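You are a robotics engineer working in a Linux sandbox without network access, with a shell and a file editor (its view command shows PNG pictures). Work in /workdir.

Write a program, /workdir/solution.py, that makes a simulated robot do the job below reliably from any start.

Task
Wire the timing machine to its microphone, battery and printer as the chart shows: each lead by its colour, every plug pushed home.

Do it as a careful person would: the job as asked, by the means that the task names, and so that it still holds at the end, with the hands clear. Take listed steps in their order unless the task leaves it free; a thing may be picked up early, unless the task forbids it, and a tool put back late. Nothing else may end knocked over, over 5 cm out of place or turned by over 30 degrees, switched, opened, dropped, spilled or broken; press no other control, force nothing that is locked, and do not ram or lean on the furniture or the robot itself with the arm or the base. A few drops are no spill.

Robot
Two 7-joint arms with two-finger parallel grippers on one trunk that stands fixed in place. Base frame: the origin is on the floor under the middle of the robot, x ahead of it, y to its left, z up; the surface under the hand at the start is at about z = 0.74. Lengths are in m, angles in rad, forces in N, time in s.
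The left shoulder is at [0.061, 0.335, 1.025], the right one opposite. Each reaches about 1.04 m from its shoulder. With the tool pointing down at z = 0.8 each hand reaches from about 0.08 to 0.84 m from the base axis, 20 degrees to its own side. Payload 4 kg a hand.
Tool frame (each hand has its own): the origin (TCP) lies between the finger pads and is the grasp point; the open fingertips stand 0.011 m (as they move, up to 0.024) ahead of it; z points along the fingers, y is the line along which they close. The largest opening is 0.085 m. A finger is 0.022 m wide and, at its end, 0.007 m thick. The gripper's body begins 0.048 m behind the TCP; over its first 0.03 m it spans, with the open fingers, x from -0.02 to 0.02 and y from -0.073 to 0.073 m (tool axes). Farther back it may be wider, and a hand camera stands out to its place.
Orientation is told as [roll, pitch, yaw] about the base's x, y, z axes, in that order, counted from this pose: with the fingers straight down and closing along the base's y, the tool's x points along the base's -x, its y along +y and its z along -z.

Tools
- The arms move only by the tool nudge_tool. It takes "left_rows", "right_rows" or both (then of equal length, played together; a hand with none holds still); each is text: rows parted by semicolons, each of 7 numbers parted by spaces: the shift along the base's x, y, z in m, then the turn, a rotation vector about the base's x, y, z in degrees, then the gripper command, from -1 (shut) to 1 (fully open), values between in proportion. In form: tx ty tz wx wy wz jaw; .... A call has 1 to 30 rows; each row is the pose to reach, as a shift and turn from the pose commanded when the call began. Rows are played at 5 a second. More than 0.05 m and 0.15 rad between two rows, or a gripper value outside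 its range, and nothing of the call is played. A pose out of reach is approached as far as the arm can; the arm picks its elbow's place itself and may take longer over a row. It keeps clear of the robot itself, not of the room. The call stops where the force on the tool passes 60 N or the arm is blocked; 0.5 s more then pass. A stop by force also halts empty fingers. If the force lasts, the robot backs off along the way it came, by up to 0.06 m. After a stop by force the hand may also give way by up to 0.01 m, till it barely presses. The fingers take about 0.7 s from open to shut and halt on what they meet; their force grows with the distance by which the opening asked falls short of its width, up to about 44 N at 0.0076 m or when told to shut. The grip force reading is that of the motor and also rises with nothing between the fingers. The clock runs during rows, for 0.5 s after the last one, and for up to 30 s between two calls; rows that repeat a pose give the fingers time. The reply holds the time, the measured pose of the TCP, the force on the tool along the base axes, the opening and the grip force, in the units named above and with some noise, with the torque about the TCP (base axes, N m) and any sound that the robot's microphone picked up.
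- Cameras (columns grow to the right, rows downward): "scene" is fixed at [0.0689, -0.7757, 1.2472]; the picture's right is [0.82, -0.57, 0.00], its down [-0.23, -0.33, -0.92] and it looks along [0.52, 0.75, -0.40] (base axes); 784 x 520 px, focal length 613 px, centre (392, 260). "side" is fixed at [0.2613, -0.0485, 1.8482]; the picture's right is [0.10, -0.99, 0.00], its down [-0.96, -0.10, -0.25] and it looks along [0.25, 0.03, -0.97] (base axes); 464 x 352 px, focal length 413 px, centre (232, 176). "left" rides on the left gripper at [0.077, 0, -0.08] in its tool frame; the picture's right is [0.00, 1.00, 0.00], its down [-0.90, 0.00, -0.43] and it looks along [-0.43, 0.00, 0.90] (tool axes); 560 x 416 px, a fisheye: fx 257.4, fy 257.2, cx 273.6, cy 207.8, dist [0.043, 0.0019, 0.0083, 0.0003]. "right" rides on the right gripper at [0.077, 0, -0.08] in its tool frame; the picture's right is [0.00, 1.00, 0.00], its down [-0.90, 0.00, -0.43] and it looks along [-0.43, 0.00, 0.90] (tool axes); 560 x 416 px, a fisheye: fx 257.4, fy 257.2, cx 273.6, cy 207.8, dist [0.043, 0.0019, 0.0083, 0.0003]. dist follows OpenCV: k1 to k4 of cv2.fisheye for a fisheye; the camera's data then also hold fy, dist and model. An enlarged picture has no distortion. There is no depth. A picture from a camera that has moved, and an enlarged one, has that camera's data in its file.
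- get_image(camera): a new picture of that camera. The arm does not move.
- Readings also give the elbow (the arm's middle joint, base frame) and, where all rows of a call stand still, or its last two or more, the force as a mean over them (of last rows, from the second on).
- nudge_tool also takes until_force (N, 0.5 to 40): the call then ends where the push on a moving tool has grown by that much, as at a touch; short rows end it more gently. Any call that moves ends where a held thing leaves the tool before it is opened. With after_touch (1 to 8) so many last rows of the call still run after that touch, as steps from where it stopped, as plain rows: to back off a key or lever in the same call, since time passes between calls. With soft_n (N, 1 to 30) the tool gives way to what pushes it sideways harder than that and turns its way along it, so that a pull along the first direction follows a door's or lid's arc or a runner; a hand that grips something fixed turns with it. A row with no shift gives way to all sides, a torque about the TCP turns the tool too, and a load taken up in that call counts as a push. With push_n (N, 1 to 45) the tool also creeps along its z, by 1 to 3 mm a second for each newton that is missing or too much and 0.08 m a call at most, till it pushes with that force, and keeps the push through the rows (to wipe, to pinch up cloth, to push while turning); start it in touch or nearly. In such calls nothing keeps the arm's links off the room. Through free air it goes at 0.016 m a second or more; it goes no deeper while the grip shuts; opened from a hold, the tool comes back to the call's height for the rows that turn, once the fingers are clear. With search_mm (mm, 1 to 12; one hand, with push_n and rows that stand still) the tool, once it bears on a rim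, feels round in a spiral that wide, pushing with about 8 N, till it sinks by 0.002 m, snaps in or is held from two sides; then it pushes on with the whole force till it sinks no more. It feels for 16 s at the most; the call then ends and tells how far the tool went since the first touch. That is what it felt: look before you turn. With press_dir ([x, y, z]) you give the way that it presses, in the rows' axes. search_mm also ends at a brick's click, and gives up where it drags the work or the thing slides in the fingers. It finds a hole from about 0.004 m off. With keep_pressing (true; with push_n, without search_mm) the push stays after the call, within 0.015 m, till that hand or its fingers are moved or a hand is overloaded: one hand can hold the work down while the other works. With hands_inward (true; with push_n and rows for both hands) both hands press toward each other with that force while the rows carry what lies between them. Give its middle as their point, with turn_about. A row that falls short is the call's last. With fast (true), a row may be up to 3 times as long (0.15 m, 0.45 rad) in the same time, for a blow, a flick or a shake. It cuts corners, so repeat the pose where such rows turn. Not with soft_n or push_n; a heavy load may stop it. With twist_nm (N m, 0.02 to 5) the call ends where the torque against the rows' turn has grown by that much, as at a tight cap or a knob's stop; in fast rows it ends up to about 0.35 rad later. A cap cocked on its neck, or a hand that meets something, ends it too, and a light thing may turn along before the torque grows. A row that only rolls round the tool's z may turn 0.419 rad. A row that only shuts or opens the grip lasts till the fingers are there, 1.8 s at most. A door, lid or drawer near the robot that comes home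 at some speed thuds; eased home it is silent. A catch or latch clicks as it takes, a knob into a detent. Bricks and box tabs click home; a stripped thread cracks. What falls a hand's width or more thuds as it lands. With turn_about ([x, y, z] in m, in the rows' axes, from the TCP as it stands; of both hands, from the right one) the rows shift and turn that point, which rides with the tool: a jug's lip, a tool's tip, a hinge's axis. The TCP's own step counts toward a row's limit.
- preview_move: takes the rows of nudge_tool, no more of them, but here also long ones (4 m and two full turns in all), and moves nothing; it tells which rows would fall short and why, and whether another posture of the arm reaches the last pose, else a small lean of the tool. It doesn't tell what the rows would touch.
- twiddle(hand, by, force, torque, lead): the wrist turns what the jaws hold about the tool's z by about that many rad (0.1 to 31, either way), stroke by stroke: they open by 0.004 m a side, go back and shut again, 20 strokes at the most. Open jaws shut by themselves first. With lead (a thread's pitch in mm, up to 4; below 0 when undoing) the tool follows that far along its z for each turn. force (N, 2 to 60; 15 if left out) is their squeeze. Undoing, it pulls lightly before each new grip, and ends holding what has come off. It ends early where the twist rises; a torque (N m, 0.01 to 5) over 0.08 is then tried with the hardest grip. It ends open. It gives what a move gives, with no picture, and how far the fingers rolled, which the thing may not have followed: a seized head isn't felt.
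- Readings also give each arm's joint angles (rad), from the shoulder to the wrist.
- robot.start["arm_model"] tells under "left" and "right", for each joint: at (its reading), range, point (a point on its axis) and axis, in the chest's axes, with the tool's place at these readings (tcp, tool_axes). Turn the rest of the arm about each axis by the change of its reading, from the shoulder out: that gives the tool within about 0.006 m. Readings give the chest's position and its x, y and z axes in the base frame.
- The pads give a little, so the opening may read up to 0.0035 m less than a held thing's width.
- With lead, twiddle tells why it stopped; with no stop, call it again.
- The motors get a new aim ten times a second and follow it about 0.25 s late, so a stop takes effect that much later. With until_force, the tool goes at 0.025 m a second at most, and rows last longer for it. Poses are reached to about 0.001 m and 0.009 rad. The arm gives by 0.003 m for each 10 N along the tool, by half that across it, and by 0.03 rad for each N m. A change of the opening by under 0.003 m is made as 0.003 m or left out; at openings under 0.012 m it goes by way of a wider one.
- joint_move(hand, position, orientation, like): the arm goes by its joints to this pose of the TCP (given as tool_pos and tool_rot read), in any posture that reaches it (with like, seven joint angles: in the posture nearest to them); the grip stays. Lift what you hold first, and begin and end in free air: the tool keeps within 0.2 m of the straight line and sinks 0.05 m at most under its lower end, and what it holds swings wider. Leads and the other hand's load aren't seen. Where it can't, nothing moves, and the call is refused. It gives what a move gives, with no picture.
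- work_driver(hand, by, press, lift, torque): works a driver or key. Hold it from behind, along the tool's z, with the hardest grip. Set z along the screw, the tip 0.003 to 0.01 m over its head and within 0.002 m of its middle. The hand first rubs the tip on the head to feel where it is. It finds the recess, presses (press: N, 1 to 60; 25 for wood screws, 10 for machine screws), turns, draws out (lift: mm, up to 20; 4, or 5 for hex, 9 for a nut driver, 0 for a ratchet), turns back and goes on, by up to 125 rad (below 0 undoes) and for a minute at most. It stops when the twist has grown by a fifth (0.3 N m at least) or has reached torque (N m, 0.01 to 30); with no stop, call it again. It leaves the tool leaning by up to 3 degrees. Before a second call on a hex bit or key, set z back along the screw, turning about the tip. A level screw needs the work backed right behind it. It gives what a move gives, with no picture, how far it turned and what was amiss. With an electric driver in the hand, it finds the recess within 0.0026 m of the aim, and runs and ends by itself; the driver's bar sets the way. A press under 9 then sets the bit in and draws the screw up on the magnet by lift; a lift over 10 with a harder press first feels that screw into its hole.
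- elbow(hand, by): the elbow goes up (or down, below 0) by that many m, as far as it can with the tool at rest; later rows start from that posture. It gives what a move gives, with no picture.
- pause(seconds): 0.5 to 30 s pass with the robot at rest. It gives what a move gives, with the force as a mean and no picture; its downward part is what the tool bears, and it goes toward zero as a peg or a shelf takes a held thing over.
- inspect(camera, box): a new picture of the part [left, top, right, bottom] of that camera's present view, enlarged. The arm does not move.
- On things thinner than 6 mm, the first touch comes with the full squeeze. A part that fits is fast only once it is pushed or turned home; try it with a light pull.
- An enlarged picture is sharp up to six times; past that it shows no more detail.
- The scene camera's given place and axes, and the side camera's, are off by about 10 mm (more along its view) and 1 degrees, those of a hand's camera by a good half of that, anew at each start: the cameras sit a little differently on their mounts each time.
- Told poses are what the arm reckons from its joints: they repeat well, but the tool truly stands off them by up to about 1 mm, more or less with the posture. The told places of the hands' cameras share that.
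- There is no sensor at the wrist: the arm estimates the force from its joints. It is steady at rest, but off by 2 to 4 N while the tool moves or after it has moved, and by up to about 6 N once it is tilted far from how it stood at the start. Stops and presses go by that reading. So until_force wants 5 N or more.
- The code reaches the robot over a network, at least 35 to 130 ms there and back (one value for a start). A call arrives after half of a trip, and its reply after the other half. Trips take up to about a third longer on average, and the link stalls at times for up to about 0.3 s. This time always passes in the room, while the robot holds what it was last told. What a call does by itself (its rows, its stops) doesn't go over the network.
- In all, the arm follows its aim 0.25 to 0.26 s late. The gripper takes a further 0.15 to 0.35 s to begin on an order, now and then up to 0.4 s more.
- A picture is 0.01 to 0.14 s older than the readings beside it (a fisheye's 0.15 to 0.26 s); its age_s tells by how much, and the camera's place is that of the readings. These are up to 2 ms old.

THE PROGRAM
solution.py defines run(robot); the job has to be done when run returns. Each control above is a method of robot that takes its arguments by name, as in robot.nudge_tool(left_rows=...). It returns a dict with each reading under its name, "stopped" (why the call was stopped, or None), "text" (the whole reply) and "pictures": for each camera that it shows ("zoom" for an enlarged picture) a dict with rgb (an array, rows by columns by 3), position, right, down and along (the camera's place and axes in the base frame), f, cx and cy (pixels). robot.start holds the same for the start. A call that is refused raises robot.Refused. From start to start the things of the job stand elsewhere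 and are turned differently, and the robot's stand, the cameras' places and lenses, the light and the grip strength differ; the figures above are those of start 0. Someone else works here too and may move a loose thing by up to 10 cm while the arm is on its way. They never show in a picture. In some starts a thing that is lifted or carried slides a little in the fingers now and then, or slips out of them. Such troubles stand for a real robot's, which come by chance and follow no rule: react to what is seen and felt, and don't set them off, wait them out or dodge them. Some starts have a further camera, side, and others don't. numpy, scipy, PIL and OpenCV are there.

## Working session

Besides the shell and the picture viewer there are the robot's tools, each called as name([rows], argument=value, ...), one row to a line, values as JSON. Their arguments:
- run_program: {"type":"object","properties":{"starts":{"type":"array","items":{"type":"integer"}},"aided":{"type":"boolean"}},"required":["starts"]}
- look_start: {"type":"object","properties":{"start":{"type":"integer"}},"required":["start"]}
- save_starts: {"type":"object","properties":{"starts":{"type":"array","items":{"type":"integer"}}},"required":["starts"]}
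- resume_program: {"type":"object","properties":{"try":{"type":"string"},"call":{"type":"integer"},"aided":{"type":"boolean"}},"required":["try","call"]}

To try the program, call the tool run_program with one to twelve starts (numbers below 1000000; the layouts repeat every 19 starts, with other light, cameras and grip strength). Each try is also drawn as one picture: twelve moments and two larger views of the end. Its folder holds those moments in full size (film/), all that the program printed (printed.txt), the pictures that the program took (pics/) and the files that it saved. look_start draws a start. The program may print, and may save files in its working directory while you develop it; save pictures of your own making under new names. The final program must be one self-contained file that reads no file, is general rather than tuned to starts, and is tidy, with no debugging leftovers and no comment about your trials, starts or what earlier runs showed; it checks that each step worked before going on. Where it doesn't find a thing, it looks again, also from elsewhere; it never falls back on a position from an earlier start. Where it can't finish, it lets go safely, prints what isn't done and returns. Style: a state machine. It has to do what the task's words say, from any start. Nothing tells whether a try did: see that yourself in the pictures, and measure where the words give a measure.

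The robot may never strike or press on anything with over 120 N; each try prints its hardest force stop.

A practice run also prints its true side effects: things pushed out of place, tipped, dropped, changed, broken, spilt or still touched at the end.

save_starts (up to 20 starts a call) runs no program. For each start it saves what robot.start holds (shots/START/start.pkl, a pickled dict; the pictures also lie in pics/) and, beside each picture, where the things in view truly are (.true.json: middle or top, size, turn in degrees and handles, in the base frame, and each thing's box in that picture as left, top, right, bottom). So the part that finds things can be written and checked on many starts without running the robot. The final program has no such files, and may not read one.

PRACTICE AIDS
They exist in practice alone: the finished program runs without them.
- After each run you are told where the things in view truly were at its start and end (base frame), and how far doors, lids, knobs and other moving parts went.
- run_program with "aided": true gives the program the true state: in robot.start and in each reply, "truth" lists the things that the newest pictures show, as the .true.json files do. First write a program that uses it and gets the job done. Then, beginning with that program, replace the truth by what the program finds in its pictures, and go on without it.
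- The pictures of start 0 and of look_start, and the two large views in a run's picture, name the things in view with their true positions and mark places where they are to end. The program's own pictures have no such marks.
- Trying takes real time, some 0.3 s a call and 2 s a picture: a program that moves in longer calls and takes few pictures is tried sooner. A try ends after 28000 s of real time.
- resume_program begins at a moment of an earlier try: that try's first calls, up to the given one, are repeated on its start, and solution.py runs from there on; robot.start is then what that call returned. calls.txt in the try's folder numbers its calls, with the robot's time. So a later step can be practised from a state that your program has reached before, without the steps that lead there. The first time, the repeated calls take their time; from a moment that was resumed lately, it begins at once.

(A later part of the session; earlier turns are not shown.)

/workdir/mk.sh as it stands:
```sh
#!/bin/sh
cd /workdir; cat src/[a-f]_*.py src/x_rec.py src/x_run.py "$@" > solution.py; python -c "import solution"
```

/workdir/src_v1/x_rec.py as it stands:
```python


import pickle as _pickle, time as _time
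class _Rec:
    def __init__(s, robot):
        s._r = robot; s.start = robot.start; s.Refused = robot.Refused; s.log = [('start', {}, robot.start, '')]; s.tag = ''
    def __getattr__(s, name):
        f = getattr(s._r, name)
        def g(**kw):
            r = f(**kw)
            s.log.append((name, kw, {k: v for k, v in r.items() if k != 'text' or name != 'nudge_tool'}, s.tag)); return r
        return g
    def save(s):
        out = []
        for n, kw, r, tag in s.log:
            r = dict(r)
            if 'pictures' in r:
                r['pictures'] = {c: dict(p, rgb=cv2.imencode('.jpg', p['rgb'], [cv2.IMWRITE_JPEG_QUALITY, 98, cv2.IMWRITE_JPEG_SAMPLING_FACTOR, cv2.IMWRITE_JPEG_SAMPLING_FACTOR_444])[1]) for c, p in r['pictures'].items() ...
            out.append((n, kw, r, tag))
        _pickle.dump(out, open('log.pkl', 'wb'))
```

```bash
cd /workdir && sed -n 1,330p src/f_job.py
```

```text
# ---------------------------------------------------------------- the job

GRIP_TILTS = np.radians([20, 27, 15])
CARRY_HEIGHT = 0.070
SIGHTING_GAP = 0.020
SLEEVE_OPENING = 0.019
STIFFNESS = 1700.0
BRACING_FORCE = 28
MOST_TRIES, MOST_PRESSES, MOST_STEPS = 6, 3, 500


class State(Enum):
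    PREPARE = auto()
    SCAN = auto()
    CHOOSE = auto()
    INSPECT = auto()
    GRASP = auto()
    CARRY = auto()
    BRACE = auto()
    AIM = auto()
    PUSH = auto()
    RELEASE = auto()
    VERIFY = auto()
    SWAP = auto()
    PRESS = auto()
    PUT_DOWN = auto()
    FREE = auto()
    CHECK = auto()
    FINISH = auto()
    DONE = auto()


def grip_pose(plug, tilt, floor=TABLE):
    """The tool pose that holds a plug by its body, with the fingertips just over the floor under it."""
    ahead, below = fingertip_reach(tilt)
    tcp = plug[:3] - (ahead + 0.003) * heading(plug[3])
    return np.array([*tcp[:2], floor + below + 0.0012]), tool_axes(plug[3], tilt)


def sleeve_pose(plug, tilt, roll, above=0.0):
    """The tool pose that holds a plug by its sleeve, right behind its body, rolled about the plug's axis."""
    ahead, below = fingertip_reach(tilt)
    rolled = turned(plug[3], 0.0, roll)
    back = placed(np.array([-BODY_LENGTH - 0.002, 0.0, 0.0]), plug)
    return back + rolled @ [-ahead, 0.0, below - 0.0055 + above], rolled @ tool_axes(0.0, tilt)


class Hold:
    """How a plug sits in a hand."""

    def __init__(self, hand, plug):
        self.hand = hand
        self.offset = (plug[:3] - hand.tcp) @ hand.axes
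        self.tilt = -hand.read("tool_rot")[1] - plug[4]

    @property
    def plug(self):
        """The plug's pose now."""
        _, pitch, yaw = self.hand.read("tool_rot")
        return np.array([*(self.hand.tcp + self.hand.axes @ self.offset), yaw, -pitch - self.tilt])

    def tool_for(self, plug):
        """The tool pose that brings the plug to a pose."""
        axes = tool_axes(plug[3], self.tilt + plug[4])
        return plug[:3] - axes @ self.offset, axes


class Wiring:
    """The state machine. Each state does one step, checks it, and names the next."""

    def __init__(self, robot):
        self.bench = Bench(robot)
        self.tries = {(lead, end): 0 for lead in self.bench.leads for end in (0, 1)}
        self.presses = dict(self.tries)
        self.home = set()
        self.scans = 0
        self.lead = self.end = self.hand = self.plug = self.tilt = self.plan = self.overhead = None
        self.hold = self.target = self.roll = self.rest_force = None
        self.braced = self.bottomed = False
        self.problem = None

    def run(self):
        state, steps = State.PREPARE, 0
        while state is not State.DONE:
            steps += 1
            if steps > MOST_STEPS and state is State.CHOOSE:
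                self.problem, state = "too many steps", State.FINISH
            dbg('==', state.name, self.lead and self.lead.colour, self.end, self.hand and self.hand.name, tag=state.name + ' ' + (self.lead.colour if self.lead else ''))  #DBG
            state = getattr(self, state.name.lower())()

    @property
    def device(self):
        return self.bench.devices[self.lead.sockets[self.end][0]]

    def prepare(self):
        """Find the devices and learn where the cameras sit."""
        bench = self.bench
        for hand in bench.hands:
            hand.park()
        if not bench.find_devices(list(bench.devices)):
            self.problem = "a device was not found"
            return State.FINISH
        for hand in sorted(bench.hands, key=lambda hand: hand.parked):
            if not (bench.calibrate(hand) or bench.find_devices([MACHINE]) and bench.calibrate(hand)):
                self.problem = f"the {hand.name} camera could not be calibrated"
                return State.FINISH
            for name in ("microphone",) if hand.side > 0 else ("battery", "printer"):
                if not bench.locate(hand, bench.devices[name]):
                    self.problem = f"the {name} could not be located"
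                    return State.FINISH
        return State.SCAN

    def unseen(self):
        """The leads with a loose plug whose place is not known."""
        bench = self.bench
        return [lead for lead in bench.leads if len(bench.loose[lead]) < len(bench.open_ends(lead))
                and any(self.tries[lead, end] < MOST_TRIES for end in bench.open_ends(lead))]

    def scan(self):
        """Look down on the table, from ever more places, until every loose plug has been seen."""
        bench = self.bench
        self.scans += 1
        fronts = np.array([device.pose[:2] for device in bench.devices.values()])
        outside = fronts[[0, -1]] + [[0.0, 0.14], [0.0, -0.14]]
        rounds = [fronts - [0.15, 0.0], np.vstack([outside - [0.13, 0.0], fronts - [0.26, 0.0]]),
                  np.vstack([fronts, outside]) - [0.03, 0.05]]
        for places in rounds:
            places = list(places)
            while places and self.unseen():
                wanted = [bench.seat(lead, end)[1] for lead in self.unseen() for end in bench.open_ends(lead)]
                working = [hand.tcp[1] for hand in bench.hands if not hand.parked] or [0.0]
                places.sort(key=lambda p: min(abs(p[1] - y) for y in wanted) + 0.5 * abs(p[1] - working[0]))
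                place = places.pop(0)
                hand = bench.hand_for(place[1])
                bench.look_down(hand, place, 0.33)
                bench.survey(hand, place, 0.19)
        return State.CHOOSE

    def choose(self):
        """Pick the next plug and its socket."""
        bench = self.bench
        options = []
        for lead in bench.leads:
            plugs, ends = sorted(bench.loose[lead], key=lambda plug: -plug.pose[1]), bench.open_ends(lead)
            if len(plugs) == 1:
                ends = [min(ends, key=lambda end: abs(bench.seat(lead, end)[1] - plugs[0].pose[1]))]
            for plug, end in zip(plugs, ends):
                if self.tries[lead, end] < MOST_TRIES:
                    options.append((self.effort(lead, end, plug), lead, end, plug.pose))
        if self.unseen() and self.scans < (1 if options else 3):
            return State.SCAN
        if not options:
            return State.CHECK
        dbg([(round(o[0], 1), o[1].colour, o[2]) for o in options])  #DBG
        _, self.lead, self.end, self.plug = min(options, key=lambda option: option[0])
        self.tries[self.lead, self.end] += 1
        self.scans = 0
        ways = self.ways(self.lead, self.end, self.plug)
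        self.hand = ways[0][0] if ways else bench.hand_for(self.plug[1])
        return State.INSPECT

    def effort(self, lead, end, plug):
        """How much speaks against doing this plug next."""
        bench = self.bench
        ways = self.ways(lead, end, plug.pose)
        effort = 3.0 * self.tries[lead, end] + 10.0 * (not plug.free) + 4.0 * (not ways)
        effort += 1.0 * bool(ways and ways[0][0].parked) - 3.0 * len(bench.plugged[lead])
        for other in bench.loose[lead]:
            if other is not plug:
                spread = (bench.seat(lead, end)[1] - other.pose[1]) * (1 if end == 0 else -1)
                effort += 100.0 * max(0.07 - spread, 0.0)
        ends = [backed(bench.seat(lead, end), by)[:2] for end, by in ((0, 0.03), (0, 0.22), (1, 0.22), (1, 0.03))]
        t = np.linspace(0, 1, 30)[:, None]
        arc = (1 - t) ** 3 * ends[0] + 3 * t * (1 - t) ** 2 * ends[1] + 3 * t * t * (1 - t) * ends[2] + t ** 3 * ends[3]
        for other in bench.leads:
            for sighting in bench.loose[other] if other is not lead else ():
                effort += 1.5 * (np.linalg.norm(arc - middle_of(sighting.pose)[:2], axis=1).min() < 0.03)
        return effort

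    def route(self, lead, end, plug, tilt):
        """The tool poses of taking a plug from the table, carrying it and pushing it home."""
        seat = self.bench.seat(lead, end)
        level = seat[2] - lead.thickness / 2
        before = backed(seat, lead.tip_length + SIGHTING_GAP)
        return [grip_pose(plug, tilt), grip_pose(plug, tilt, TABLE + CARRY_HEIGHT),
                grip_pose(before, tilt, TABLE + CARRY_HEIGHT), grip_pose(before, tilt, level),
                grip_pose(seat, tilt, level)]

    def ways(self, lead, end, plug):
        """The hands and tilts with which a plug can go straight to its socket, the best first."""
        if abs(plug[3]) > np.radians(80):
            return []
        ways = []
        for rank, tilt in enumerate(GRIP_TILTS):
            poses = self.route(lead, end, plug, tilt)
            if min(self.bench.clearance(*pose, lead.opening) for pose in poses) > 0.002:
                ways += [(rank + 0.4 * hand.parked - min(hand.slack(*poses), 0.04) * 20, hand, tilt)
                         for hand in self.bench.hands if hand.slack(*poses) > 0]
        return [way[1:] for way in sorted(ways, key=lambda way: way[0])]

    def inspect(self):
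        """Measure the socket, then the plug from straight above, and see whether it can be taken."""
        bench, hand, lead = self.bench, self.hand, self.lead
        if not bench.locate(hand, self.device):
            return State.CHOOSE
        middle = middle_of(self.plug)
        bench.look_down(hand, middle, 0.28)
        self.plan = bench.survey(hand, middle + [0.01, 0.0, 0.0], 0.16)
        near = [plug for plug in bench.loose[lead] if np.linalg.norm(middle_of(plug.pose) - middle) < 0.03]
        if not near:
            return State.CHOOSE
        self.overhead = hand.look([middle_of(near[0].pose) + [i * 0.045, j * 0.045, 0] for i in (-1, 1) for j in (-1, 1)])
        self.plug, share = lead.fit([self.overhead], near[0].pose, np.array([0.003, 0.003, 0.0002, 0.2, 0.002]))
        free = self.plan.is_free(lead, self.plug)
        dbg('overhead', self.plug, share, free, fit=(self.overhead, lead, self.plug, False))  #DBG
        if share < 0.3:
            bench.loose[lead].remove(near[0])
            return State.CHOOSE
        tilts = [tilt for way, tilt in self.ways(lead, self.end, self.plug) if way is hand]
        if free and share > 0.5:
            for self.tilt in tilts:
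                if hand.reaches(*self.route(lead, self.end, self.plug, self.tilt)):
                    return State.GRASP
        return State.FREE

    def grasp(self):
        """Look once more from just above the plug, close on its body and see how it sits."""
        hand, lead = self.hand, self.lead
        hand.travel(*grip_pose(self.plug, self.tilt, TABLE + 0.05), opening=lead.opening)
        hand.go(*grip_pose(self.plug, self.tilt, TABLE + 0.025), step=0.01)
        view = self.look_at_plug(self.plug)
        plug, share = lead.fit([self.overhead, view], self.plug, np.array([0.002, 0.002, 0.002, 0.1, 0.002]),
                               (0.004, 0.002, 0.0007))
        dbg('two views', plug, (plug - self.plug) * 1000, share, fit=(view, lead, plug, False))  #DBG
        if share < 0.4:
            return State.CHOOSE
        if not self.descend(*grip_pose(plug, self.tilt)):
            return State.FREE
        hand.go(opening=0.0)
        gap = hand.read("finger_gap")
        self.hold = Hold(hand, plug)
        view = self.look_at_plug(self.hold.plug)
        plug, share = lead.fit([view], self.hold.plug, np.array([0.0005, 0.002, 0.0004, 0.003, 0.002]), held=True)
        self.ref = lead.fit([view], plug, np.array([0.0005, 0.002, 0.003, 0.003, 0.2]), held=True)[0] - plug; dbg('loose', self.ref * 1000)  #DBG
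        dbg('closed', gap, plug, (plug - self.hold.plug) * 1000, share, fit=(view, lead, plug, True))  #DBG
        if abs(gap - lead.grip_width) > 0.0012 or share < 0.4:
            hand.go(opening=lead.opening + 0.004)
            return State.CHOOSE
        self.hold = Hold(hand, plug)
        self.forget(plug)
        return State.CARRY

    def look_at_plug(self, plug, *more):
        corners = [(s, t, 0.0) for s in (-0.045, 0.012) for t in (-0.016, 0.016)]
        return self.hand.look([*placed(np.array(corners), plug), *more])

    def descend(self, tcp, axes, up=UP):
        """Lower the open fingers to a pose. Returns whether they got there without meeting anything."""
        hand = self.hand
        hand.go(tcp + (hand.tcp - tcp) @ up * up, axes)
        hand.go(tcp + 0.006 * up, axes, step=0.004, until_force=9)
        if (hand.tcp - tcp) @ up < 0.008:
            hand.go(tcp, axes, step=0.0015, until_force=7)
        dbg('descend', (hand.tcp - tcp) * 1000, hand.force)  #DBG
        return (hand.tcp - tcp) @ up < 0.0015

    def forget(self, plug):
        """Drop the sighting of a plug that is being moved."""
        self.bench.loose[self.lead] = [old for old in self.bench.loose[self.lead] if not overlap(old.pose, plug)]

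    def has_plug(self):
        return abs(self.hand.read("finger_gap") - self.lead.grip_width) < 0.002

    def convey(self, tcp, axes):
        """Carry a load level to a pose, drawing back first if a device is in the way."""
        hand = self.hand
        start = hand.tcp
        for back in (0.0, 0.02, 0.04, 0.07, 0.10):
            x = min(start[0], tcp[0]) - back
            corners = [start, np.array([x, *start[1:]]), np.array([x, *tcp[1:]]), tcp] if back else [start, tcp]
            path = [a + share * (b - a) for a, b in zip(corners, corners[1:]) for share in np.linspace(0, 1, 8)]
            room = [min(self.bench.clearance(point, turn, 0.06) for turn in (hand.axes, axes)) for point in path]
            if min(room) > min(0.025, room[0] - 0.002, room[-1] - 0.002):
                break
        for corner in corners[1:]:
            hand.go(corner, axes if corner[1] == tcp[1] else hand.axes, step=0.015, until_force=15)

    def carry(self):
        """Lift the plug and bring it in front of its socket, where the camera sees past it."""
        hand, lead = self.hand, self.lead
        before = backed(self.bench.seat(lead, self.end), lead.tip_length + SIGHTING_GAP)
        before[:3] += 0.36 * (self.hold.offset[1] - hand.mount[0]) * -leftward(before[3])
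        tcp, axes = self.hold.tool_for(before)
        raised = (TABLE + CARRY_HEIGHT - before[2]) * UP
        hand.go(np.array([*hand.tcp[:2], (tcp + raised)[2]]), step=0.012, rest=0)
        if self.has_plug():
            self.convey(tcp + raised, axes)
        if self.has_plug() and hand.is_at(tcp + raised, axes, 0.01):
            hand.go(tcp, axes, step=0.01, until_force=10)
        dbg('carried', hand.read('finger_gap'), (hand.tcp - tcp) * 1000, hand.force)  #DBG
        if not self.has_plug():
            return State.CHOOSE
        return State.BRACE if hand.is_at(tcp, axes) else State.PUT_DOWN

    def brace(self):
        """Hold the device down with the other hand, if that can get there."""
        seat = self.bench.seat(self.lead, self.end)
        self.hold_down([(self.hand.tcp, self.hand.axes), self.hold.tool_for(backed(seat, -0.005))])
        return State.AIM

    def hold_down(self, taken):
        """Press on the device's top with the other hand, clear of these poses of the working one."""
        helper = self.bench.other(self.hand)
        self.braced = False
        for _, (over, tcp, axes) in zip(range(12), self.bench.braces(helper, self.device, taken)):
            if not helper.reaches((over, axes), (tcp, axes)):
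                dbg('brace unreachable', tcp, axes[:, 2])  #DBG
                continue
            helper.go(over, axes, opening=0.0, step=0.03)
            if helper.is_at(over, axes, 0.006):
                helper.go(tcp + 0.008 * UP, axes, step=0.01, rest=0, until_force=12)
                helper.go(tcp - 0.008 * UP, axes, step=0.002, until_force=9)
                dbg('touch', (helper.tcp - tcp) * 1000, helper.force)  #DBG
                if abs(helper.tcp[2] - tcp[2]) < 0.0055:
                    helper.go(push_n=BRACING_FORCE, press_dir=[0.0, 0.0, -1.0], keep_pressing=True)
                    self.braced = helper.force[2] > 0.6 * BRACING_FORCE
            dbg('brace', self.braced, tcp, axes[:, 2], axes[:, 0], (helper.tcp - tcp) * 1000, helper.force)  #DBG
            if not self.braced:
```

```bash
cd /workdir && sed -n 331,600p src/f_job.py; cat src/x_rec.py src/x_run.py; cat layouts.py
```

```text
                helper.park()
            return
        dbg('NO BRACE')  #DBG

    def aim(self):
        """See plug and socket in one picture, and set the tip right before the hole."""
        hand, lead = self.hand, self.lead
        self.target = self.bench.seat(lead, self.end)
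        view = self.look_at_plug(self.hold.plug, self.target[:3] + 0.012 * UP)
        plug, share = lead.fit([view], self.hold.plug, np.array([0.0005, 0.002, 0.0005, 0.003, 0.002]), held=True)
        dbg('loose', (lead.fit([view], self.hold.plug, np.array([0.0005, 0.002, 0.003, 0.003, 0.2]), held=True)[0] - self.hold.plug - self.ref) * 1000)  #DBG
        socket = self.device.socket_in(view, lead.sockets[self.end][1])
        dbg('aim plug', (plug - self.hold.plug) * 1000, share, 'socket', None if socket is None else (socket - self.target[:3]) * 1000, self.device.score, fit=(view, lead, plug, True))  #DBG
        if share < 0.4 or socket is None:
            return State.PUT_DOWN
        self.hold = Hold(hand, plug)
        self.target[:3] = socket
        self.place(backed(self.target, lead.tip_length + 0.003))
        return State.PUSH

    def place(self, plug):
        """Bring the held plug to a pose as exactly as the arm can."""
        tip = np.array([self.lead.tip_length, 0.0, 0.0])
        self.hand.go(*self.hold.tool_for(plug), step=0.005)
        for _ in range(3):
            miss = placed(tip, plug) - placed(tip, self.hold.plug)
            if np.linalg.norm(np.cross(miss, heading(plug[3]))) < 0.00025:
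                break
            self.hand.shift(miss)
        dbg('placed', miss * 1000, (plug - self.hold.plug) * 1000)  #DBG

    def depth(self):
        """How far the tip is past the device's front."""
        return (self.hold.plug - self.target)[:3] @ heading(self.target[3]) + self.lead.tip_length

    def push(self):
        """Put the tip into the hole; push it home if the device is held, else only until it sticks."""
        hand, lead = self.hand, self.lead
        ahead = heading(self.target[3])
        self.rest_force, self.roll = hand.force, 0.0
        hand.snapped = self.bottomed = False
        hand.shift((0.004 - self.depth()) * ahead, step=0.001, until_force=7)
        dbg('entry %.1f' % (self.depth() * 1000), ((self.hold.plug - self.target)[:3] @ turned(self.target[3]))[1:] * 1000, (self.rest_force - hand.force) @ turned(self.target[3]), hand.readings['stopped'])  #DBG
        if self.depth() < 0.0015:
            hand.go(push_n=9, press_dir=ahead.tolist(), search_mm=3)
            dbg('SEARCH %.1f' % (self.depth() * 1000), ((self.hold.plug - self.target)[:3] @ turned(self.target[3]))[1:] * 1000, hand.readings['text'][:300])  #DBG
        if self.depth() < 0.0015:
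            hand.shift(-0.012 * ahead, step=0.004)
            return State.PUT_DOWN
        if self.braced:
            self.drive(lead.tip_length - self.depth())
        else:
            hand.shift((0.62 * lead.tip_length + 0.003 - self.depth()) * ahead, step=0.001, until_force=9)
        dbg('pushed %.1f' % (self.depth() * 1000), ((self.hold.plug - self.target)[:3] @ turned(self.target[3]))[1:] * 1000, (self.rest_force - hand.force) @ turned(self.target[3]), hand.readings['stopped'])  #DBG
        return State.RELEASE

    def drive(self, way):
        """Push the plug on by this way, ever harder, until it has snapped in and stands against its seat."""
        hand = self.hand
        ahead, start = heading(self.device.pose[2]), hand.tcp
        for force in (20, 28, 36, 42):
            more = max(force - (self.rest_force - hand.force) @ ahead, 6.0)
            left = way - (hand.tcp - start) @ ahead
            if left < -0.008:
                return
            hand.shift((max(left, 0.0) + 0.002 + more / STIFFNESS) * ahead, step=0.002, until_force=min(more, 40.0))
            dbg('  drive', force, 'left %.1f' % ((way - (hand.tcp - start) @ ahead) * 1000), (hand.tcp - start) @ turned(self.device.pose[2]) * 1000, (self.rest_force - hand.force) @ turned(self.device.pose[2]), self.bench.other(hand).force, hand.snapped, hand.readings['stopped'])  #DBG
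            if hand.snapped and (hand.tcp - start) @ ahead > way - 0.0005:
                break
        self.bottomed = True

    def release(self):
        """Take the load off, let go of plug and device, and draw away."""
        hand, lead = self.hand, self.lead
        ahead, _, up = turned(self.device.pose[2], 0.0, self.roll).T
        load = (self.rest_force - hand.force) @ ahead
        hand.shift(-max(load - 3.0, 0.0) / STIFFNESS * 0.8 * ahead, step=0.003)
        dbg('unloaded', (self.rest_force - hand.force) @ turned(self.device.pose[2]))  #DBG
        hand.go(opening=lead.opening + 0.002)
        self.bench.take(hand).shift(0.03 * up - 0.004 * ahead, step=0.01, rest=0)
        hand.shift(0.03 * UP - 0.02 * ahead, rest=0)
        self.bench.note_plugged(lead, self.end, True)
        if hand.snapped or self.bottomed and self.hold is None:
            self.home.add((lead, self.end))
        return State.VERIFY

    def verify(self):
        """Look at how the plug sits in its socket."""
        hand = self.bench.hand_for(self.device.pose[1])
        if not self.bench.locate(hand, self.device):
            return State.CHOOSE
        return State.SWAP if self.needs_press(hand) else State.CHOOSE

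    def needs_press(self, hand):
        """Note whether the plug is home, part way in or gone. Returns whether it is to be pressed again."""
        bench, key = self.bench, (self.lead, self.end)
        self.plug = bench.examine(hand, *key)
        if self.plug is None:
            bench.note_plugged(*key, False)
        if self.plug is None or self.gap() > 0.002:
            self.home.discard(key)
        return self.plug is not None and key not in self.home and self.presses[key] < MOST_PRESSES

    def gap(self):
        """How far the plug, as last seen, stands out of its seat."""
        seat = self.bench.seat(self.lead, self.end)
        return (seat - self.plug)[:3] @ heading(seat[3])

    def swap(self):
        """Bring one hand over the sleeve of a plug that is part way in, such that the other can hold the device."""
        bench, seat = self.bench, self.bench.seat(self.lead, self.end)
        self.presses[self.lead, self.end] += 1
        self.hold, grips = None, []
        for hand in bench.hands:
            for tilt in np.radians([15, 25, 35]):
                for roll in np.radians([0, 15, 28, 40]) * -hand.side:
                    poses = [sleeve_pose(self.plug, tilt, roll, 0.025), sleeve_pose(self.plug, tilt, roll),
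                             sleeve_pose(backed(seat, -0.003), tilt, roll)]
                    slack = hand.slack(*poses, (np.array([*poses[0][0][:2], CLEAR_HEIGHT]), poses[0][1]))
                    if slack > 0 and min(bench.clearance(*pose, SLEEVE_OPENING) for pose in poses) > 0.005:
                        grips.append((abs(roll) + tilt - 12 * min(slack, 0.04), hand, tilt, roll, poses))
        for _, hand, tilt, roll, poses in sorted(grips, key=lambda grip: grip[0]):
            if next(bench.braces(bench.other(hand), self.device, poses), None) is None:
                continue
            bench.take(hand).rise()
            if hand.reaches((np.array([*poses[0][0][:2], CLEAR_HEIGHT]), poses[0][1]), *poses):
                self.hand, self.tilt, self.roll = hand, tilt, roll
                dbg('swap', hand.name, np.degrees([tilt, roll]), hand.slack(*poses))  #DBG
                hand.travel(*poses[0], opening=SLEEVE_OPENING, step=0.03)
                self.hold_down(poses)
                return State.PRESS if self.braced else State.VERIFY
            hand.park()
        dbg('NO SWAP', len(grips))  #DBG
        return State.CHOOSE

    def press(self):
        """Take the plug by its sleeve, set it straight and push it home."""
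        hand, lead = self.hand, self.lead
        gap, yaw = self.gap(), self.device.pose[2]
        view = self.look_at_plug(self.plug)
        plug, share = lead.fit([view], self.plug, np.array([0.002, 0.002, 0.0005, 0.03, 0.01]), (0.004, 0.002, 0.0007))
        dbg('press view', (plug - self.plug) * 1000, share, fit=(view, lead, plug, False))  #DBG
        up = turned(yaw, 0.0, self.roll)[:, 2]
        tcp, _ = sleeve_pose(plug, self.tilt, self.roll)
        straight, axes = sleeve_pose(np.append(plug[:3], [yaw, 0.0]), self.tilt, self.roll)
        if share < 0.4 or not self.descend(tcp, axes, up):
            hand.shift(0.025 * up, step=0.01)
            return State.VERIFY
        self.rest_force = hand.force
        hand.go(opening=0.0)
        dbg('sleeve gap', hand.read('finger_gap'), (straight - tcp) * 1000, (self.rest_force - hand.force) @ turned(yaw))  #DBG
        hand.snapped = self.bottomed = False
        if hand.read("finger_gap") > 0.002:
            hand.go(straight, axes, step=0.001)
            self.drive(gap)
        return State.RELEASE

    def put_down(self):
        """Lay the held plug on the table, to take it afresh."""
        hand, lead = self.hand, self.lead
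        self.bench.take(hand)
        plug = backed(self.hold.plug, 0.03)
        hand.go(*self.hold.tool_for(plug), step=0.01, until_force=12)
        hand.go(np.array([*hand.tcp[:2], TABLE + fingertip_reach(self.tilt)[1] + 0.002]), step=0.005, until_force=7)
        self.bench.loose[lead].append(Sighting(self.hold.plug, 1.0, True))
        hand.go(opening=lead.opening)
        return State.CHOOSE

    def free(self):
        """Move a plug that is hemmed in or out of reach to a clear place, by its body or by its cable."""
        bench, hand, lead, plug = self.bench, self.hand, self.lead, self.plug
        holds = [(point, yaw, CABLE_OPENING) for point, yaw in self.plan.holds_on(lead, plug)]
        if self.plan.is_free(lead, plug) and self.tries[lead, self.end] % 3:
            holds.insert(0, (middle_of(plug), plug[3], lead.opening))
        goal = self.clear_place()
        turn = Rotation.from_rotvec(wrap(goal[3] - plug[3]) * UP).as_matrix()
        dbg('free', plug, goal, len(holds))  #DBG
        for point, yaw, opening in holds[:12]:
            for tilt in np.radians([0, 20, -10]):
                axes = tool_axes(wrap(2 * yaw) / 2 if abs(yaw) > 1.9 else yaw, tilt)
                tcp = np.array([*(point - 0.024 * axes[:, 2])[:2], TABLE + fingertip_reach(tilt)[1] + 0.0008])
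                drawn = tcp + 0.01 * UP - (0.045 if self.plan.is_covered(lead, plug) else 0.005) * heading(plug[3])
                there = np.array([*(goal[:3] + turn @ (tcp - plug[:3]))[:2], tcp[2]])
                poses = [(tcp, axes), (drawn, axes), (there + 0.045 * UP, turn @ axes), (there, turn @ axes)]
                if (hand.slack(*poses) > 0 and min(bench.clearance(*pose, opening) for pose in poses) > 0.004
                        and hand.reaches(*poses)):
                    dbg('free by', point, yaw, opening, tilt)  #DBG
                    self.relay(poses, opening, goal)
                    return State.CHOOSE
        dbg('NO HOLD')  #DBG
        return State.CHOOSE

    def clear_place(self):
        """The best pose nearby to lay the plug at: with room round it, in easy reach and towards its socket."""
        bench, plan, lead, plug = self.bench, self.plan, self.lead, self.plug
        moving = plan.colours[lead.colour] & (np.linalg.norm(plan.points - middle_of(plug), axis=-1) < 0.09)
        moving |= cv2.dilate(plan.behind([placed(lead.tip, plug)]).astype(np.uint8), np.ones((7, 7))) > 0
        room = cv2.distanceTransform((plan.table & plan.seen & ~(plan.leads & ~moving)).astype(np.uint8), cv2.DIST_L2, 5)
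        yaw = plug[3] + np.clip(np.clip(plug[3], -0.3, 0.3) - plug[3], -1.2, 1.2)
        spots = plan.points[::8, ::8].reshape(-1, 3)
        clear = np.min([plan.at(room, spots + s * heading(yaw)) * plan.CELL + spare
                        for s, spare in ((lead.tip_length, 0.012), (0.0, 0.0), (-0.014, 0.0), (-0.028, 0.0),
                                         (-0.045, 0.012))], 0)
        seat = backed(bench.seat(lead, self.end), 0.08)
        moved = np.linalg.norm(spots - plug[:3], axis=1)
        costs = moved + 0.6 * np.linalg.norm(spots - seat[:3], axis=1) - 10 * np.minimum(clear, 0.032) + (moved < 0.015)
        goals = [np.array([*spots[i, :2], plug[2], yaw, 0.0]) for i in np.argsort(costs)[:250]]
        easy = (goal for goal in goals if any(
            hand.slack(*self.route(lead, self.end, goal, tilt)[:2]) > 0.01
            for hand, tilt in self.ways(lead, self.end, goal)))
        return next(easy, goals[0])

    def relay(self, poses, opening, goal):
        """Take hold at the first of four tool poses, draw out, cross over and lay down at the last."""
        hand = self.hand
        (tcp, axes), (drawn, _), (over, turned_axes), (there, _) = poses
        hand.travel(tcp + 0.045 * UP, axes, opening=opening)
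        if not self.descend(tcp, axes):
            return
        hand.go(opening=0.0)
        dbg('relay gap', hand.read('finger_gap'))  #DBG
        hand.go(drawn, step=0.008, until_force=12)
        hand.go(np.array([*hand.tcp[:2], over[2]]), step=0.01, rest=0)
        self.convey(over, turned_axes)
        hand.go(np.array([*hand.tcp[:2], there[2] + 0.001]), step=0.005, until_force=7)
        hand.go(opening=opening + 0.002)
        self.forget(self.plug)
        self.bench.loose[self.lead].append(Sighting(goal, 1.0, True))
        self.tries[self.lead, self.end] -= 0.5

    def check(self):
        """Look at every socket once more; a plug that is no longer home is done again."""
        bench = self.bench
        count = len(self.home)
        for name, device in bench.devices.items():
            hand = bench.hand_for(device.pose[1])
            ends = [(lead, end) for lead in bench.leads for end in bench.plugged[lead] if lead.sockets[end][0] == name]
            if ends and bench.locate(hand, device):
                for self.lead, self.end in ends:
                    if self.needs_press(hand):
                        return State.SWAP
        self.scans = 0
        return State.CHOOSE if len(self.home) < count else State.FINISH

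    def finish(self):
        """Take the hands clear and report what is not done."""
        for hand in self.bench.hands:
            hand.park()
        if self.problem:
            print(f"Stopped: {self.problem}.")
        left = [f"{lead.colour} lead at {' '.join(lead.sockets[end])}"
                for lead, end in self.tries if (lead, end) not in self.home]
        print("Not done: " + "; ".join(left) + "." if left else "All ten plugs are home.")
        return State.DONE


import pickle as _pickle, time as _time
_CAP = 1100
class _Rec:
    def __init__(s, robot):
        s._r = robot; s.start = robot.start; s.Refused = robot.Refused; s.log = [('start', {}, robot.start, '')]; s.tag = ''
    def __getattr__(s, name):
        f = getattr(s._r, name)
        def g(**kw):
            if len(s.log) > _CAP: raise RuntimeError('call cap')
            r = f(**kw)
            s.log.append((name, kw, {k: v for k, v in r.items() if k != 'text' or name != 'nudge_tool'}, s.tag)); return r
        return g
    def save(s):
        out = []
        for n, kw, r, tag in s.log:
            r = dict(r)
            if 'pictures' in r:
                r['pictures'] = {c: dict(p, rgb=cv2.imencode('.jpg', p['rgb'], [cv2.IMWRITE_JPEG_QUALITY, 98, cv2.IMWRITE_JPEG_SAMPLING_FACTOR, cv2.IMWRITE_JPEG_SAMPLING_FACTOR_444])[1]) for c, p in r['pictures'].items()}
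            out.append((n, kw, r, tag))
        _pickle.dump(out, open('log.pkl', 'wb'))


import traceback as _tb
_R = None; _OUT = []; _FITS = []
def dbg(*a, tag=None, plan=None, fit=None):
    if tag is not None: _R.tag = tag
    f = lambda x: ('%.4f' % x if isinstance(x, (float, np.floating)) else np.array2string(x, precision=3, suppress_small=True, max_line_width=300) if isinstance(x, np.ndarray) else str(x))
    _OUT.append('%d ' % (len(_R.log) - 1) + ' '.join(f(x) for x in a))
    if fit is not None: v, l, p, h = fit; _FITS.append(('fit', len(_R.log) - 1, a[0], v.picture['f'], v.tcp, v.axes, v.eye, v.frame, l.colour, p, h))
    if plan is not None:
        im = np.zeros_like(plan.rgb); im[plan.seen] = (50, 40, 30); im[plan.seen & plan.table] = (120, 90, 60); im[plan.mat] = (90, 110, 130)
        for c, m in plan.colours.items(): im[m] = {'yellow': (255, 255, 0), 'blue': (0, 0, 255), 'red': (255, 0, 0), 'white': (255, 255, 255), 'green': (0, 255, 0)}[c]
        _FITS.append(('plan', len(_R.log) - 1, cv2.imencode('.png', im)[1], plan.origin, plan.plugs, plan.view.eye))
def run(robot):
    global _R
    _R = robot = _Rec(robot); del _OUT[:], _FITS[:]
    w = Wiring(robot)
    try:
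        w.run()
    except Exception:
        _OUT.append(_tb.format_exc()); print(_tb.format_exc()[-600:])
    finally:
        b = w.bench; robot.save()
        open('dbg.txt', 'w').write('\n'.join(_OUT) + '\n')
        _pickle.dump(dict(mount={h.name: h.mount for h in b.hands}, lift={h.name: h.lift for h in b.hands}, tint={h.name: h.mat_tint for h in b.hands}, dev={n: d.pose for n, d in b.devices.items()}, fits=_FITS), open('notes.pkl', 'wb'))
import numpy as np
r=np.radians
LAY={0:[[0.628,0.235,-0.049],[0.633,0.035,0.05],[0.654,-0.159,0.11],[0.658,-0.293,-0.188]],
1:[[0.559,0.339,r(-2)],[0.575,0.15,r(5)],[0.585,-0.034,r(-2)],[0.574,-0.186,0]],
2:[[0.49,0.374,r(-4)],[0.484,0.19,r(1)],[0.488,0,r(-5)],[0.465,-0.158,r(-15)]],
3:[[0.617,0.388,r(4)],[0.636,0.198,r(-1)],[0.624,0,r(1)],[0.607,-0.134,r(-6)]],
4:[[0.566,0.329,r(4)],[0.557,0.138,0],[0.567,-0.04,r(1)],[0.58,-0.188,r(9)]],
5:[[0.646,0.32,r(4)],[0.646,0.137,r(-4)],[0.62,-0.05,r(-2)],[0.636,-0.192,r(4)]],
6:[[0.527,0.185,r(2)],[0.557,-0.003,r(-9)],[0.527,-0.195,r(-6)],[0.55,-0.347,r(1)]],
7:[[0.515,0.375,r(10)],[0.5,0.198,r(2)],[0.54,0.006,r(-6)],[0.557,-0.135,r(-4)]],
8:[[0.522,0.175,r(9)],[0.522,-0.005,r(-2)],[0.525,-0.197,0],[0.547,-0.33,r(-4)]],
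9:[[0.76,0.21,r(33)],[0.70,0.042,r(-6)],[0.682,-0.152,r(1)],[0.70,-0.299,r(-25)]],
10:[[0.61, 0.223, 0.074], [0.591, 0.036, 0.123], [0.56, -0.149, 0.093], [0.576, -0.285, -0.038]],
11:[[0.594, 0.315, 0.133], [0.548, 0.137, -0.114], [0.572, -0.055, -0.07], [0.583, -0.203, -0.11]],
12:[[0.605, 0.295, -0.001], [0.573, 0.107, 0.054], [0.571, -0.095, 0.001], [0.56, -0.225, -0.066]],
13:[[0.623, 0.334, -0.044], [0.638, 0.141, 0.197], [0.653, -0.037, -0.159], [0.649, -0.207, -0.015]],
14:[[0.647, 0.278, 0.524], [0.622, 0.097, 0.068], [0.633, -0.101, -0.044], [0.644, -0.237, -0.101]],
15:[[0.553, 0.34, -0.09], [0.561, 0.141, 0.085], [0.542, -0.051, 0.089], [0.526, -0.184, -0.306]],
16:[[0.669, 0.278, 0.25], [0.653, 0.09, -0.045], [0.677, -0.094, 0.009], [0.702, -0.247, -0.321]],
17:[[0.565, 0.275, 0.033], [0.512, 0.097, -0.056], [0.5, -0.099, 0.067], [0.559, -0.238, -0.073]],
18:[[0.64, 0.324, 0.233], [0.603, 0.139, 0.095], [0.564, -0.048, 0.09], [0.572, -0.198, 0.058]]}
```

```bash
cd /workdir && ./mk.sh && ls runs && cat dev.py viz.py sheet.py | head -120
```

```text
002_start0
003_start0
004_start0
005_start1
005_start2
005_start3
005_start4
005_start5
005_start6
005_start7
005_start8
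005_start9
006_start0
006_start7
007_start0
007_start2
008_start0
009_start10
009_start11
009_start12
009_start13
009_start14
009_start15
009_start16
009_start17
009_start18
import pickle,glob,sys,json,time
import numpy as np,cv2
from sheet import sheet
np.set_printoptions(precision=4,suppress=True,linewidth=160)
for _f in sorted(glob.glob('/workdir/src/[a-f]_*.py')): exec(compile(open(_f).read(),_f,'exec'))
def load(run):
    "yield (tag, hand, kind, View, last reply, index)"
    log=pickle.load(open(f'{run}/log.pkl','rb')); out=[]
    for i,(n,kw,r,tag) in enumerate(log):
        if 'left_tool_pos' in r: last=r
        if n in('get_image','inspect') and kw['camera'] in('left','right'):
            h=kw['camera']; p=dict(list(r['pictures'].values())[0]); p['rgb']=cv2.imdecode(p['rgb'],1)
            v=View(p,np.array(last[h+'_tool_pos']),Rotation.from_euler('xyz',last[h+'_tool_rot']).as_matrix()@FINGERS_DOWN,np.zeros(6))
            v.tag,v.hand,v.kind,v.last,v.i,v.truth=tag,h,n,last,i,r.get('truth'); out.append(v)
    return out
def load2(run):
    N=pickle.load(open(f'{run}/notes.pkl','rb')); V=load(run)
    for v in V:
        v.tcp=v.tcp-N['lift'][v.hand]*UP; v.remount(N['mount'][v.hand])
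    D=make_devices()
    for n,d in D.items(): d.pose=np.resize(np.append(N['dev'][n],0),4)
    return V,N,D
from dev import *
COL={'yellow':(255,255,0),'blue':(0,0,255),'red':(255,0,0),'white':(255,255,255),'green':(0,255,0)}
def draw_plan(P,leads,raw=False):
    im=np.zeros_like(P.rgb); im[P.seen]=(50,40,30); im[P.seen&P.table]=(120,90,60); im[P.mat]=(90,110,130)
    for c,m in P.colours.items(): im[m]=COL[c]
    if raw: im=P.rgb
    n=im.shape[0]-1; im=im[::-1,::-1].copy()
    px=lambda p:(n-P.cells(p)[...,::-1]).round().astype(int)
    for L in leads:
        for sc,p in P.plugs[L.colour]:
            a,b=px(placed(np.array([[-0.028,0,0],[0,0,0]]),p))
            cv2.arrowedLine(im,tuple(a),tuple(b),(255,0,255),1); cv2.putText(im,'%s%.2f%s'%(L.colour[0],sc,'' if P.is_free(L,p) else 'X'),tuple(b),0,0.45,(0,255,255),1)
            for q,y in P.holds_on(L,p): cv2.circle(im,tuple(px(q)),1,(0,0,0),-1)
    return im
def draw_fit(v,L,p,held=False,im=None):
    im=v.rgb.copy() if im is None else im
    pts,nor,found,n=L.edges(v,p,0.0007,held)
    for u in v.project(placed(L.rim(v,p)[0],p)): cv2.circle(im,tuple((u*16).round().astype(int)),12,(255,0,255),-1,cv2.LINE_AA,4)
    for u in found: cv2.circle(im,tuple((u*16).round().astype(int)),12,(0,255,255),-1,cv2.LINE_AA,4)
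    return im
import pickle, numpy as np, cv2, sys
def sheet(ims, cols, name):
    h=max(i.shape[0] for i in ims); w=max(i.shape[1] for i in ims)
    rows=(len(ims)+cols-1)//cols
    S=np.zeros((rows*h,cols*w,3),np.uint8)
    for k,i in enumerate(ims):
        if i.ndim==2: i=np.dstack([i]*3)
        S[(k//cols)*h:(k//cols)*h+i.shape[0],(k%cols)*w:(k%cols)*w+i.shape[1]]=i
    cv2.imwrite(name,S[:,:,::-1])
if __name__=='__main__':
    d=pickle.load(open('shots/0/start.pkl','rb'))
    for k,v in d.items():
        if k=='pictures':
            for c,p in v.items(): print(c,{a:(b if a!='rgb' else b.shape) for a,b in p.items()})
        else: print(k,repr(v))
    D=[pickle.load(open(f'shots/{i}/start.pkl','rb')) for i in range(19)]
    for g in range(4):
        ims=[]
        for i in range(g*6,min(19,g*6+6)):
            im=D[i]['pictures']['scene']['rgb'].copy(); cv2.putText(im,str(i),(10,30),0,1,(255,0,0),2); ims.append(im)
        sheet(ims,2,f'v/scene{g}.png')
    for i,d in enumerate(D):
        print(i,list(d['pictures']),d['left_tool_pos'],d['right_tool_pos'],d['chest position'] if 'chest position' in d else None, d['pictures']['scene']['position'], d['pictures']['scene']['f'],d['pictures']['scene']['rgb'].shape,d['pictures']['left']['f'],d['pictures']['left']['rgb'].shape)
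```

run_program(starts=[0,1,3,6], aided=true)

```text
start 0: the program ran to its end; ended at 1353 s after 965 calls; force stops 0; side effects: none; picture: runs/010_start0/film.png
truly, at the start (base frame, m): yellow lead middle [0.413, 0.278, 0.743]; yellow plug middle [0.522, 0.316, 0.746], turned -92.0 degrees; yellow plug middle [0.519, 0.232, 0.746], turned -92.0 degrees; blue lead middle [0.414, 0.135, 0.743]; blue plug middle [0.526, 0.153, 0.746], turned -103.0 degrees; blue plug middle [0.508, 0.071, 0.746], turned -103.0 degrees; red lead middle [0.422, -0.05, 0.743]; red plug middle [0.511, 0.018, 0.746], turned -74.0 degrees; red plug middle [0.533, -0.063, 0.746], turned -74.0 degrees; white lead middle [0.43, -0.166, 0.743]; white plug middle [0.536, -0.129, 0.745], turned -93.0 degrees; white plug middle [0.532, -0.213, 0.745], turned -93.0 degrees; green lead middle [0.357, -0.309, 0.742]; green plug middle [0.452, -0.248, 0.746], turned -80.0 degrees; green plug middle [0.467, -0.331, 0.746], turned -80.0 degrees; battery pack middle [0.714, -0.152, 0.775], turned -84.0 degrees
truly, at the end (base frame, m): yellow lead middle [0.538, 0.196, 0.762]; yellow plug middle [0.659, 0.265, 0.78], turned -91.0 degrees; yellow plug middle [0.614, 0.111, 0.78], turned -86.0 degrees; blue lead middle [0.536, 0.144, 0.759]; blue plug middle [0.647, 0.212, 0.78], turned -88.0 degrees; blue plug middle [0.621, 0.062, 0.78], turned -87.0 degrees; red lead middle [0.493, -0.113, 0.755]; red plug middle [0.535, -0.052, 0.747], turned -70.0 degrees; red plug middle [0.639, -0.129, 0.78], turned -88.0 degrees; white lead middle [0.413, -0.11, 0.753]; white plug middle [0.504, -0.077, 0.745], turned -98.0 degrees; white plug middle [0.519, -0.17, 0.781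], turned -122.0 degrees; green lead middle [0.501, -0.142, 0.77]; green plug middle [0.643, -0.181, 0.78], turned -88.0 degrees; green plug middle [0.497, -0.22, 0.78], turned -117.0 degrees; strip printer middle [0.575, -0.23, 0.787], turned -117.0 degrees
Not done: yellow lead at timing machine SIGNAL; blue lead at microphone TURN; red lead at timing machine 12 V; white lead at timing machine DATA; white lead at printer DATA.

start 1: the program ran to its end; ended at 1538 s after 1005 calls; force stops 0; side effects: none; picture: runs/010_start1/film.png
truly, at the start (base frame, m): yellow lead middle [0.324, 0.349, 0.743]; yellow plug middle [0.44, 0.363, 0.746], turned -104.0 degrees; yellow plug middle [0.419, 0.282, 0.746], turned -104.0 degrees; blue lead middle [0.407, 0.191, 0.743]; blue plug middle [0.506, 0.247, 0.746], turned -82.0 degrees; blue plug middle [0.517, 0.163, 0.746], turned -82.0 degrees; red lead middle [0.397, 0.037, 0.743]; red plug middle [0.494, 0.095, 0.746], turned -81.0 degrees; red plug middle [0.507, 0.012, 0.746], turned -81.0 degrees; white lead middle [0.337, -0.112, 0.744]; white plug middle [0.411, -0.028, 0.745], turned -63.0 degrees; white plug middle [0.448, -0.103, 0.745], turned -65.0 degrees; green lead middle [0.395, -0.181, 0.743]; green plug middle [0.506, -0.176, 0.746], turned -110.0 degrees; green plug middle [0.479, -0.256, 0.746], turned -110.0 degrees; microphone stand middle [0.615, 0.337, 0.797], turned -92.0 degrees
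truly, at the end (base frame, m): yellow lead middle [0.471, 0.285, 0.763]; yellow plug middle [0.569, 0.367, 0.779], turned -84.0 degrees; yellow plug middle [0.578, 0.222, 0.78], turned -84.0 degrees; blue lead middle [0.472, 0.239, 0.761]; blue plug middle [0.577, 0.314, 0.78], turned -80.0 degrees; blue plug middle [0.569, 0.172, 0.78], turned -87.0 degrees; red lead middle [0.476, 0.046, 0.761]; red plug middle [0.573, 0.121, 0.78], turned -84.0 degrees; red plug middle [0.576, -0.013, 0.779], turned -92.0 degrees; white lead middle [0.477, -0.063, 0.755]; white plug middle [0.568, 0.048, 0.746], turned -63.0 degrees; white plug middle [0.57, -0.16, 0.78], turned -95.0 degrees; green lead middle [0.469, -0.138, 0.76]; green plug middle [0.569, -0.065, 0.779], turned -91.0 degrees; green plug middle [0.567, -0.213, 0.779], turned -91.0 degrees; microphone stand middle [0.647, 0.349, 0.797], turned -84.0 degrees
Not done: yellow lead at microphone SIGNAL; blue lead at microphone TURN; blue lead at timing machine TURN; red lead at timing machine 12 V; white lead at timing machine DATA; green lead at battery OUT 2; green lead at printer 12 V.

start 3: the program ran to its end; ended at 1665 s after 1100 calls; force stops 0; side effects: tm red lead b is still touched; picture: runs/010_start3/film.png
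truly, at the start (base frame, m): yellow lead middle [0.353, 0.326, 0.743]; yellow plug middle [0.469, 0.333, 0.747], turned -108.0 degrees; yellow plug middle [0.443, 0.253, 0.746], turned -108.0 degrees; blue lead middle [0.446, 0.342, 0.743]; blue plug middle [0.558, 0.361, 0.746], turned -102.0 degrees; blue plug middle [0.54, 0.279, 0.746], turned -102.0 degrees; red lead middle [0.446, 0.085, 0.744]; red plug middle [0.536, 0.151, 0.746], turned -78.0 degrees; red plug middle [0.557, 0.07, 0.746], turned -76.0 degrees; white lead middle [0.435, 0.061, 0.743]; white plug middle [0.537, 0.115, 0.745], turned -81.0 degrees; white plug middle [0.539, 0.031, 0.745], turned -84.0 degrees; green lead middle [0.444, -0.131, 0.743]; green plug middle [0.548, -0.088, 0.746], turned -89.0 degrees; green plug middle [0.549, -0.172, 0.746], turned -89.0 degrees; strip printer middle [0.667, -0.138, 0.787], turned -96.0 degrees
truly, at the end (base frame, m): yellow lead middle [0.537, 0.336, 0.763]; yellow plug middle [0.622, 0.423, 0.779], turned -81.0 degrees; yellow plug middle [0.656, 0.276, 0.78], turned -91.0 degrees; blue lead middle [0.541, 0.29, 0.76]; blue plug middle [0.636, 0.37, 0.779], turned -76.0 degrees; blue plug middle [0.646, 0.226, 0.78], turned -91.0 degrees; red lead middle [0.514, 0.118, 0.762]; red plug middle [0.64, 0.176, 0.779], turned -91.0 degrees; red plug middle [0.577, 0.03, 0.78], turned -89.0 degrees; white lead middle [0.538, 0.023, 0.761]; white plug middle [0.642, 0.124, 0.779], turned -86.0 degrees; white plug middle [0.609, -0.098, 0.779], turned -102.0 degrees; green lead middle [0.503, -0.08, 0.758]; green plug middle [0.604, -0.024, 0.779], turned -89.0 degrees; green plug middle [0.6, -0.15, 0.78], turned -101.0 degrees; battery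 pack middle [0.683, 0.003, 0.775], turned -90.0 degrees
ution.py", line 1330, in aim
    view = self.look_at_plug(self.hold.plug, self.target[:3] + 0.012 * UP)
  File "solution.py", line 1248, in look_at_plug
    return self.hand.look([*placed(np.array(corners), plug), *more])
           ~~~~~~~~~~~~~~^^^^^^^^^^^^^^^^^^^^^^^^^^^^^^^^^^^^^^^^^^^
  File "solution.py", line 754, in look
    reply = self.robot.inspect(camera=self.name, box=[int(value) for value in (*low, *high)])
  File "solution.py", line 1586, in g
    if len(s.log) > _CAP: raise RuntimeError('call cap')
                          ^^^^^^^^^^^^^^^^^^^^^^^^^^^^^^
RuntimeError: call cap

start 6: the program ran to its end; ended at 1429 s after 932 calls; force stops 0; side effects: none; picture: runs/010_start6/film.png
truly, at the start (base frame, m): yellow lead middle [0.312, 0.16, 0.743]; yellow plug middle [0.403, 0.233, 0.746], turned -73.0 degrees; yellow plug middle [0.427, 0.152, 0.746], turned -73.0 degrees; blue lead middle [0.383, 0.022, 0.743]; blue plug middle [0.475, 0.09, 0.746], turned -75.0 degrees; blue plug middle [0.496, 0.009, 0.746], turned -75.0 degrees; red lead middle [0.37, -0.048, 0.748]; red plug middle [0.482, -0.036, 0.746], turned -110.0 degrees; red plug middle [0.454, -0.115, 0.746], turned -110.0 degrees; white lead middle [0.263, -0.061, 0.742]; white plug middle [0.371, -0.092, 0.745], turned -128.0 degrees; white plug middle [0.319, -0.158, 0.745], turned -128.0 degrees; green lead middle [0.343, -0.412, 0.743]; green plug middle [0.398, -0.314, 0.746], turned -51.0 degrees; green plug middle [0.45, -0.38, 0.746], turned -51.0 degrees; battery pack middle [0.587, -0.201, 0.775], turned -96.0 degrees
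truly, at the end (base frame, m): yellow lead middle [0.459, 0.137, 0.765]; yellow plug middle [0.533, 0.215, 0.78], turned -89.0 degrees; yellow plug middle [0.586, 0.069, 0.78], turned -102.0 degrees; blue lead middle [0.448, 0.086, 0.76]; blue plug middle [0.526, 0.163, 0.78], turned -89.0 degrees; blue plug middle [0.568, 0.022, 0.78], turned -102.0 degrees; red lead middle [0.443, -0.087, 0.762]; red plug middle [0.555, -0.027, 0.78], turned -102.0 degrees; red plug middle [0.522, -0.172, 0.779], turned -94.0 degrees; white lead middle [0.459, -0.194, 0.77]; white plug middle [0.54, -0.076, 0.781], turned -99.0 degrees; white plug middle [0.541, -0.319, 0.779], turned -91.0 degrees; green lead middle [0.435, -0.306, 0.76]; green plug middle [0.515, -0.225, 0.779], turned -93.0 degrees; green plug middle [0.548, -0.373, 0.779], turned -85.0 degrees; strip printer middle [0.622, -0.339, 0.787], turned -84.0 degrees
Not done: white lead at timing machine DATA; white lead at printer DATA; green lead at battery OUT 2; green lead at printer 12 V.
```

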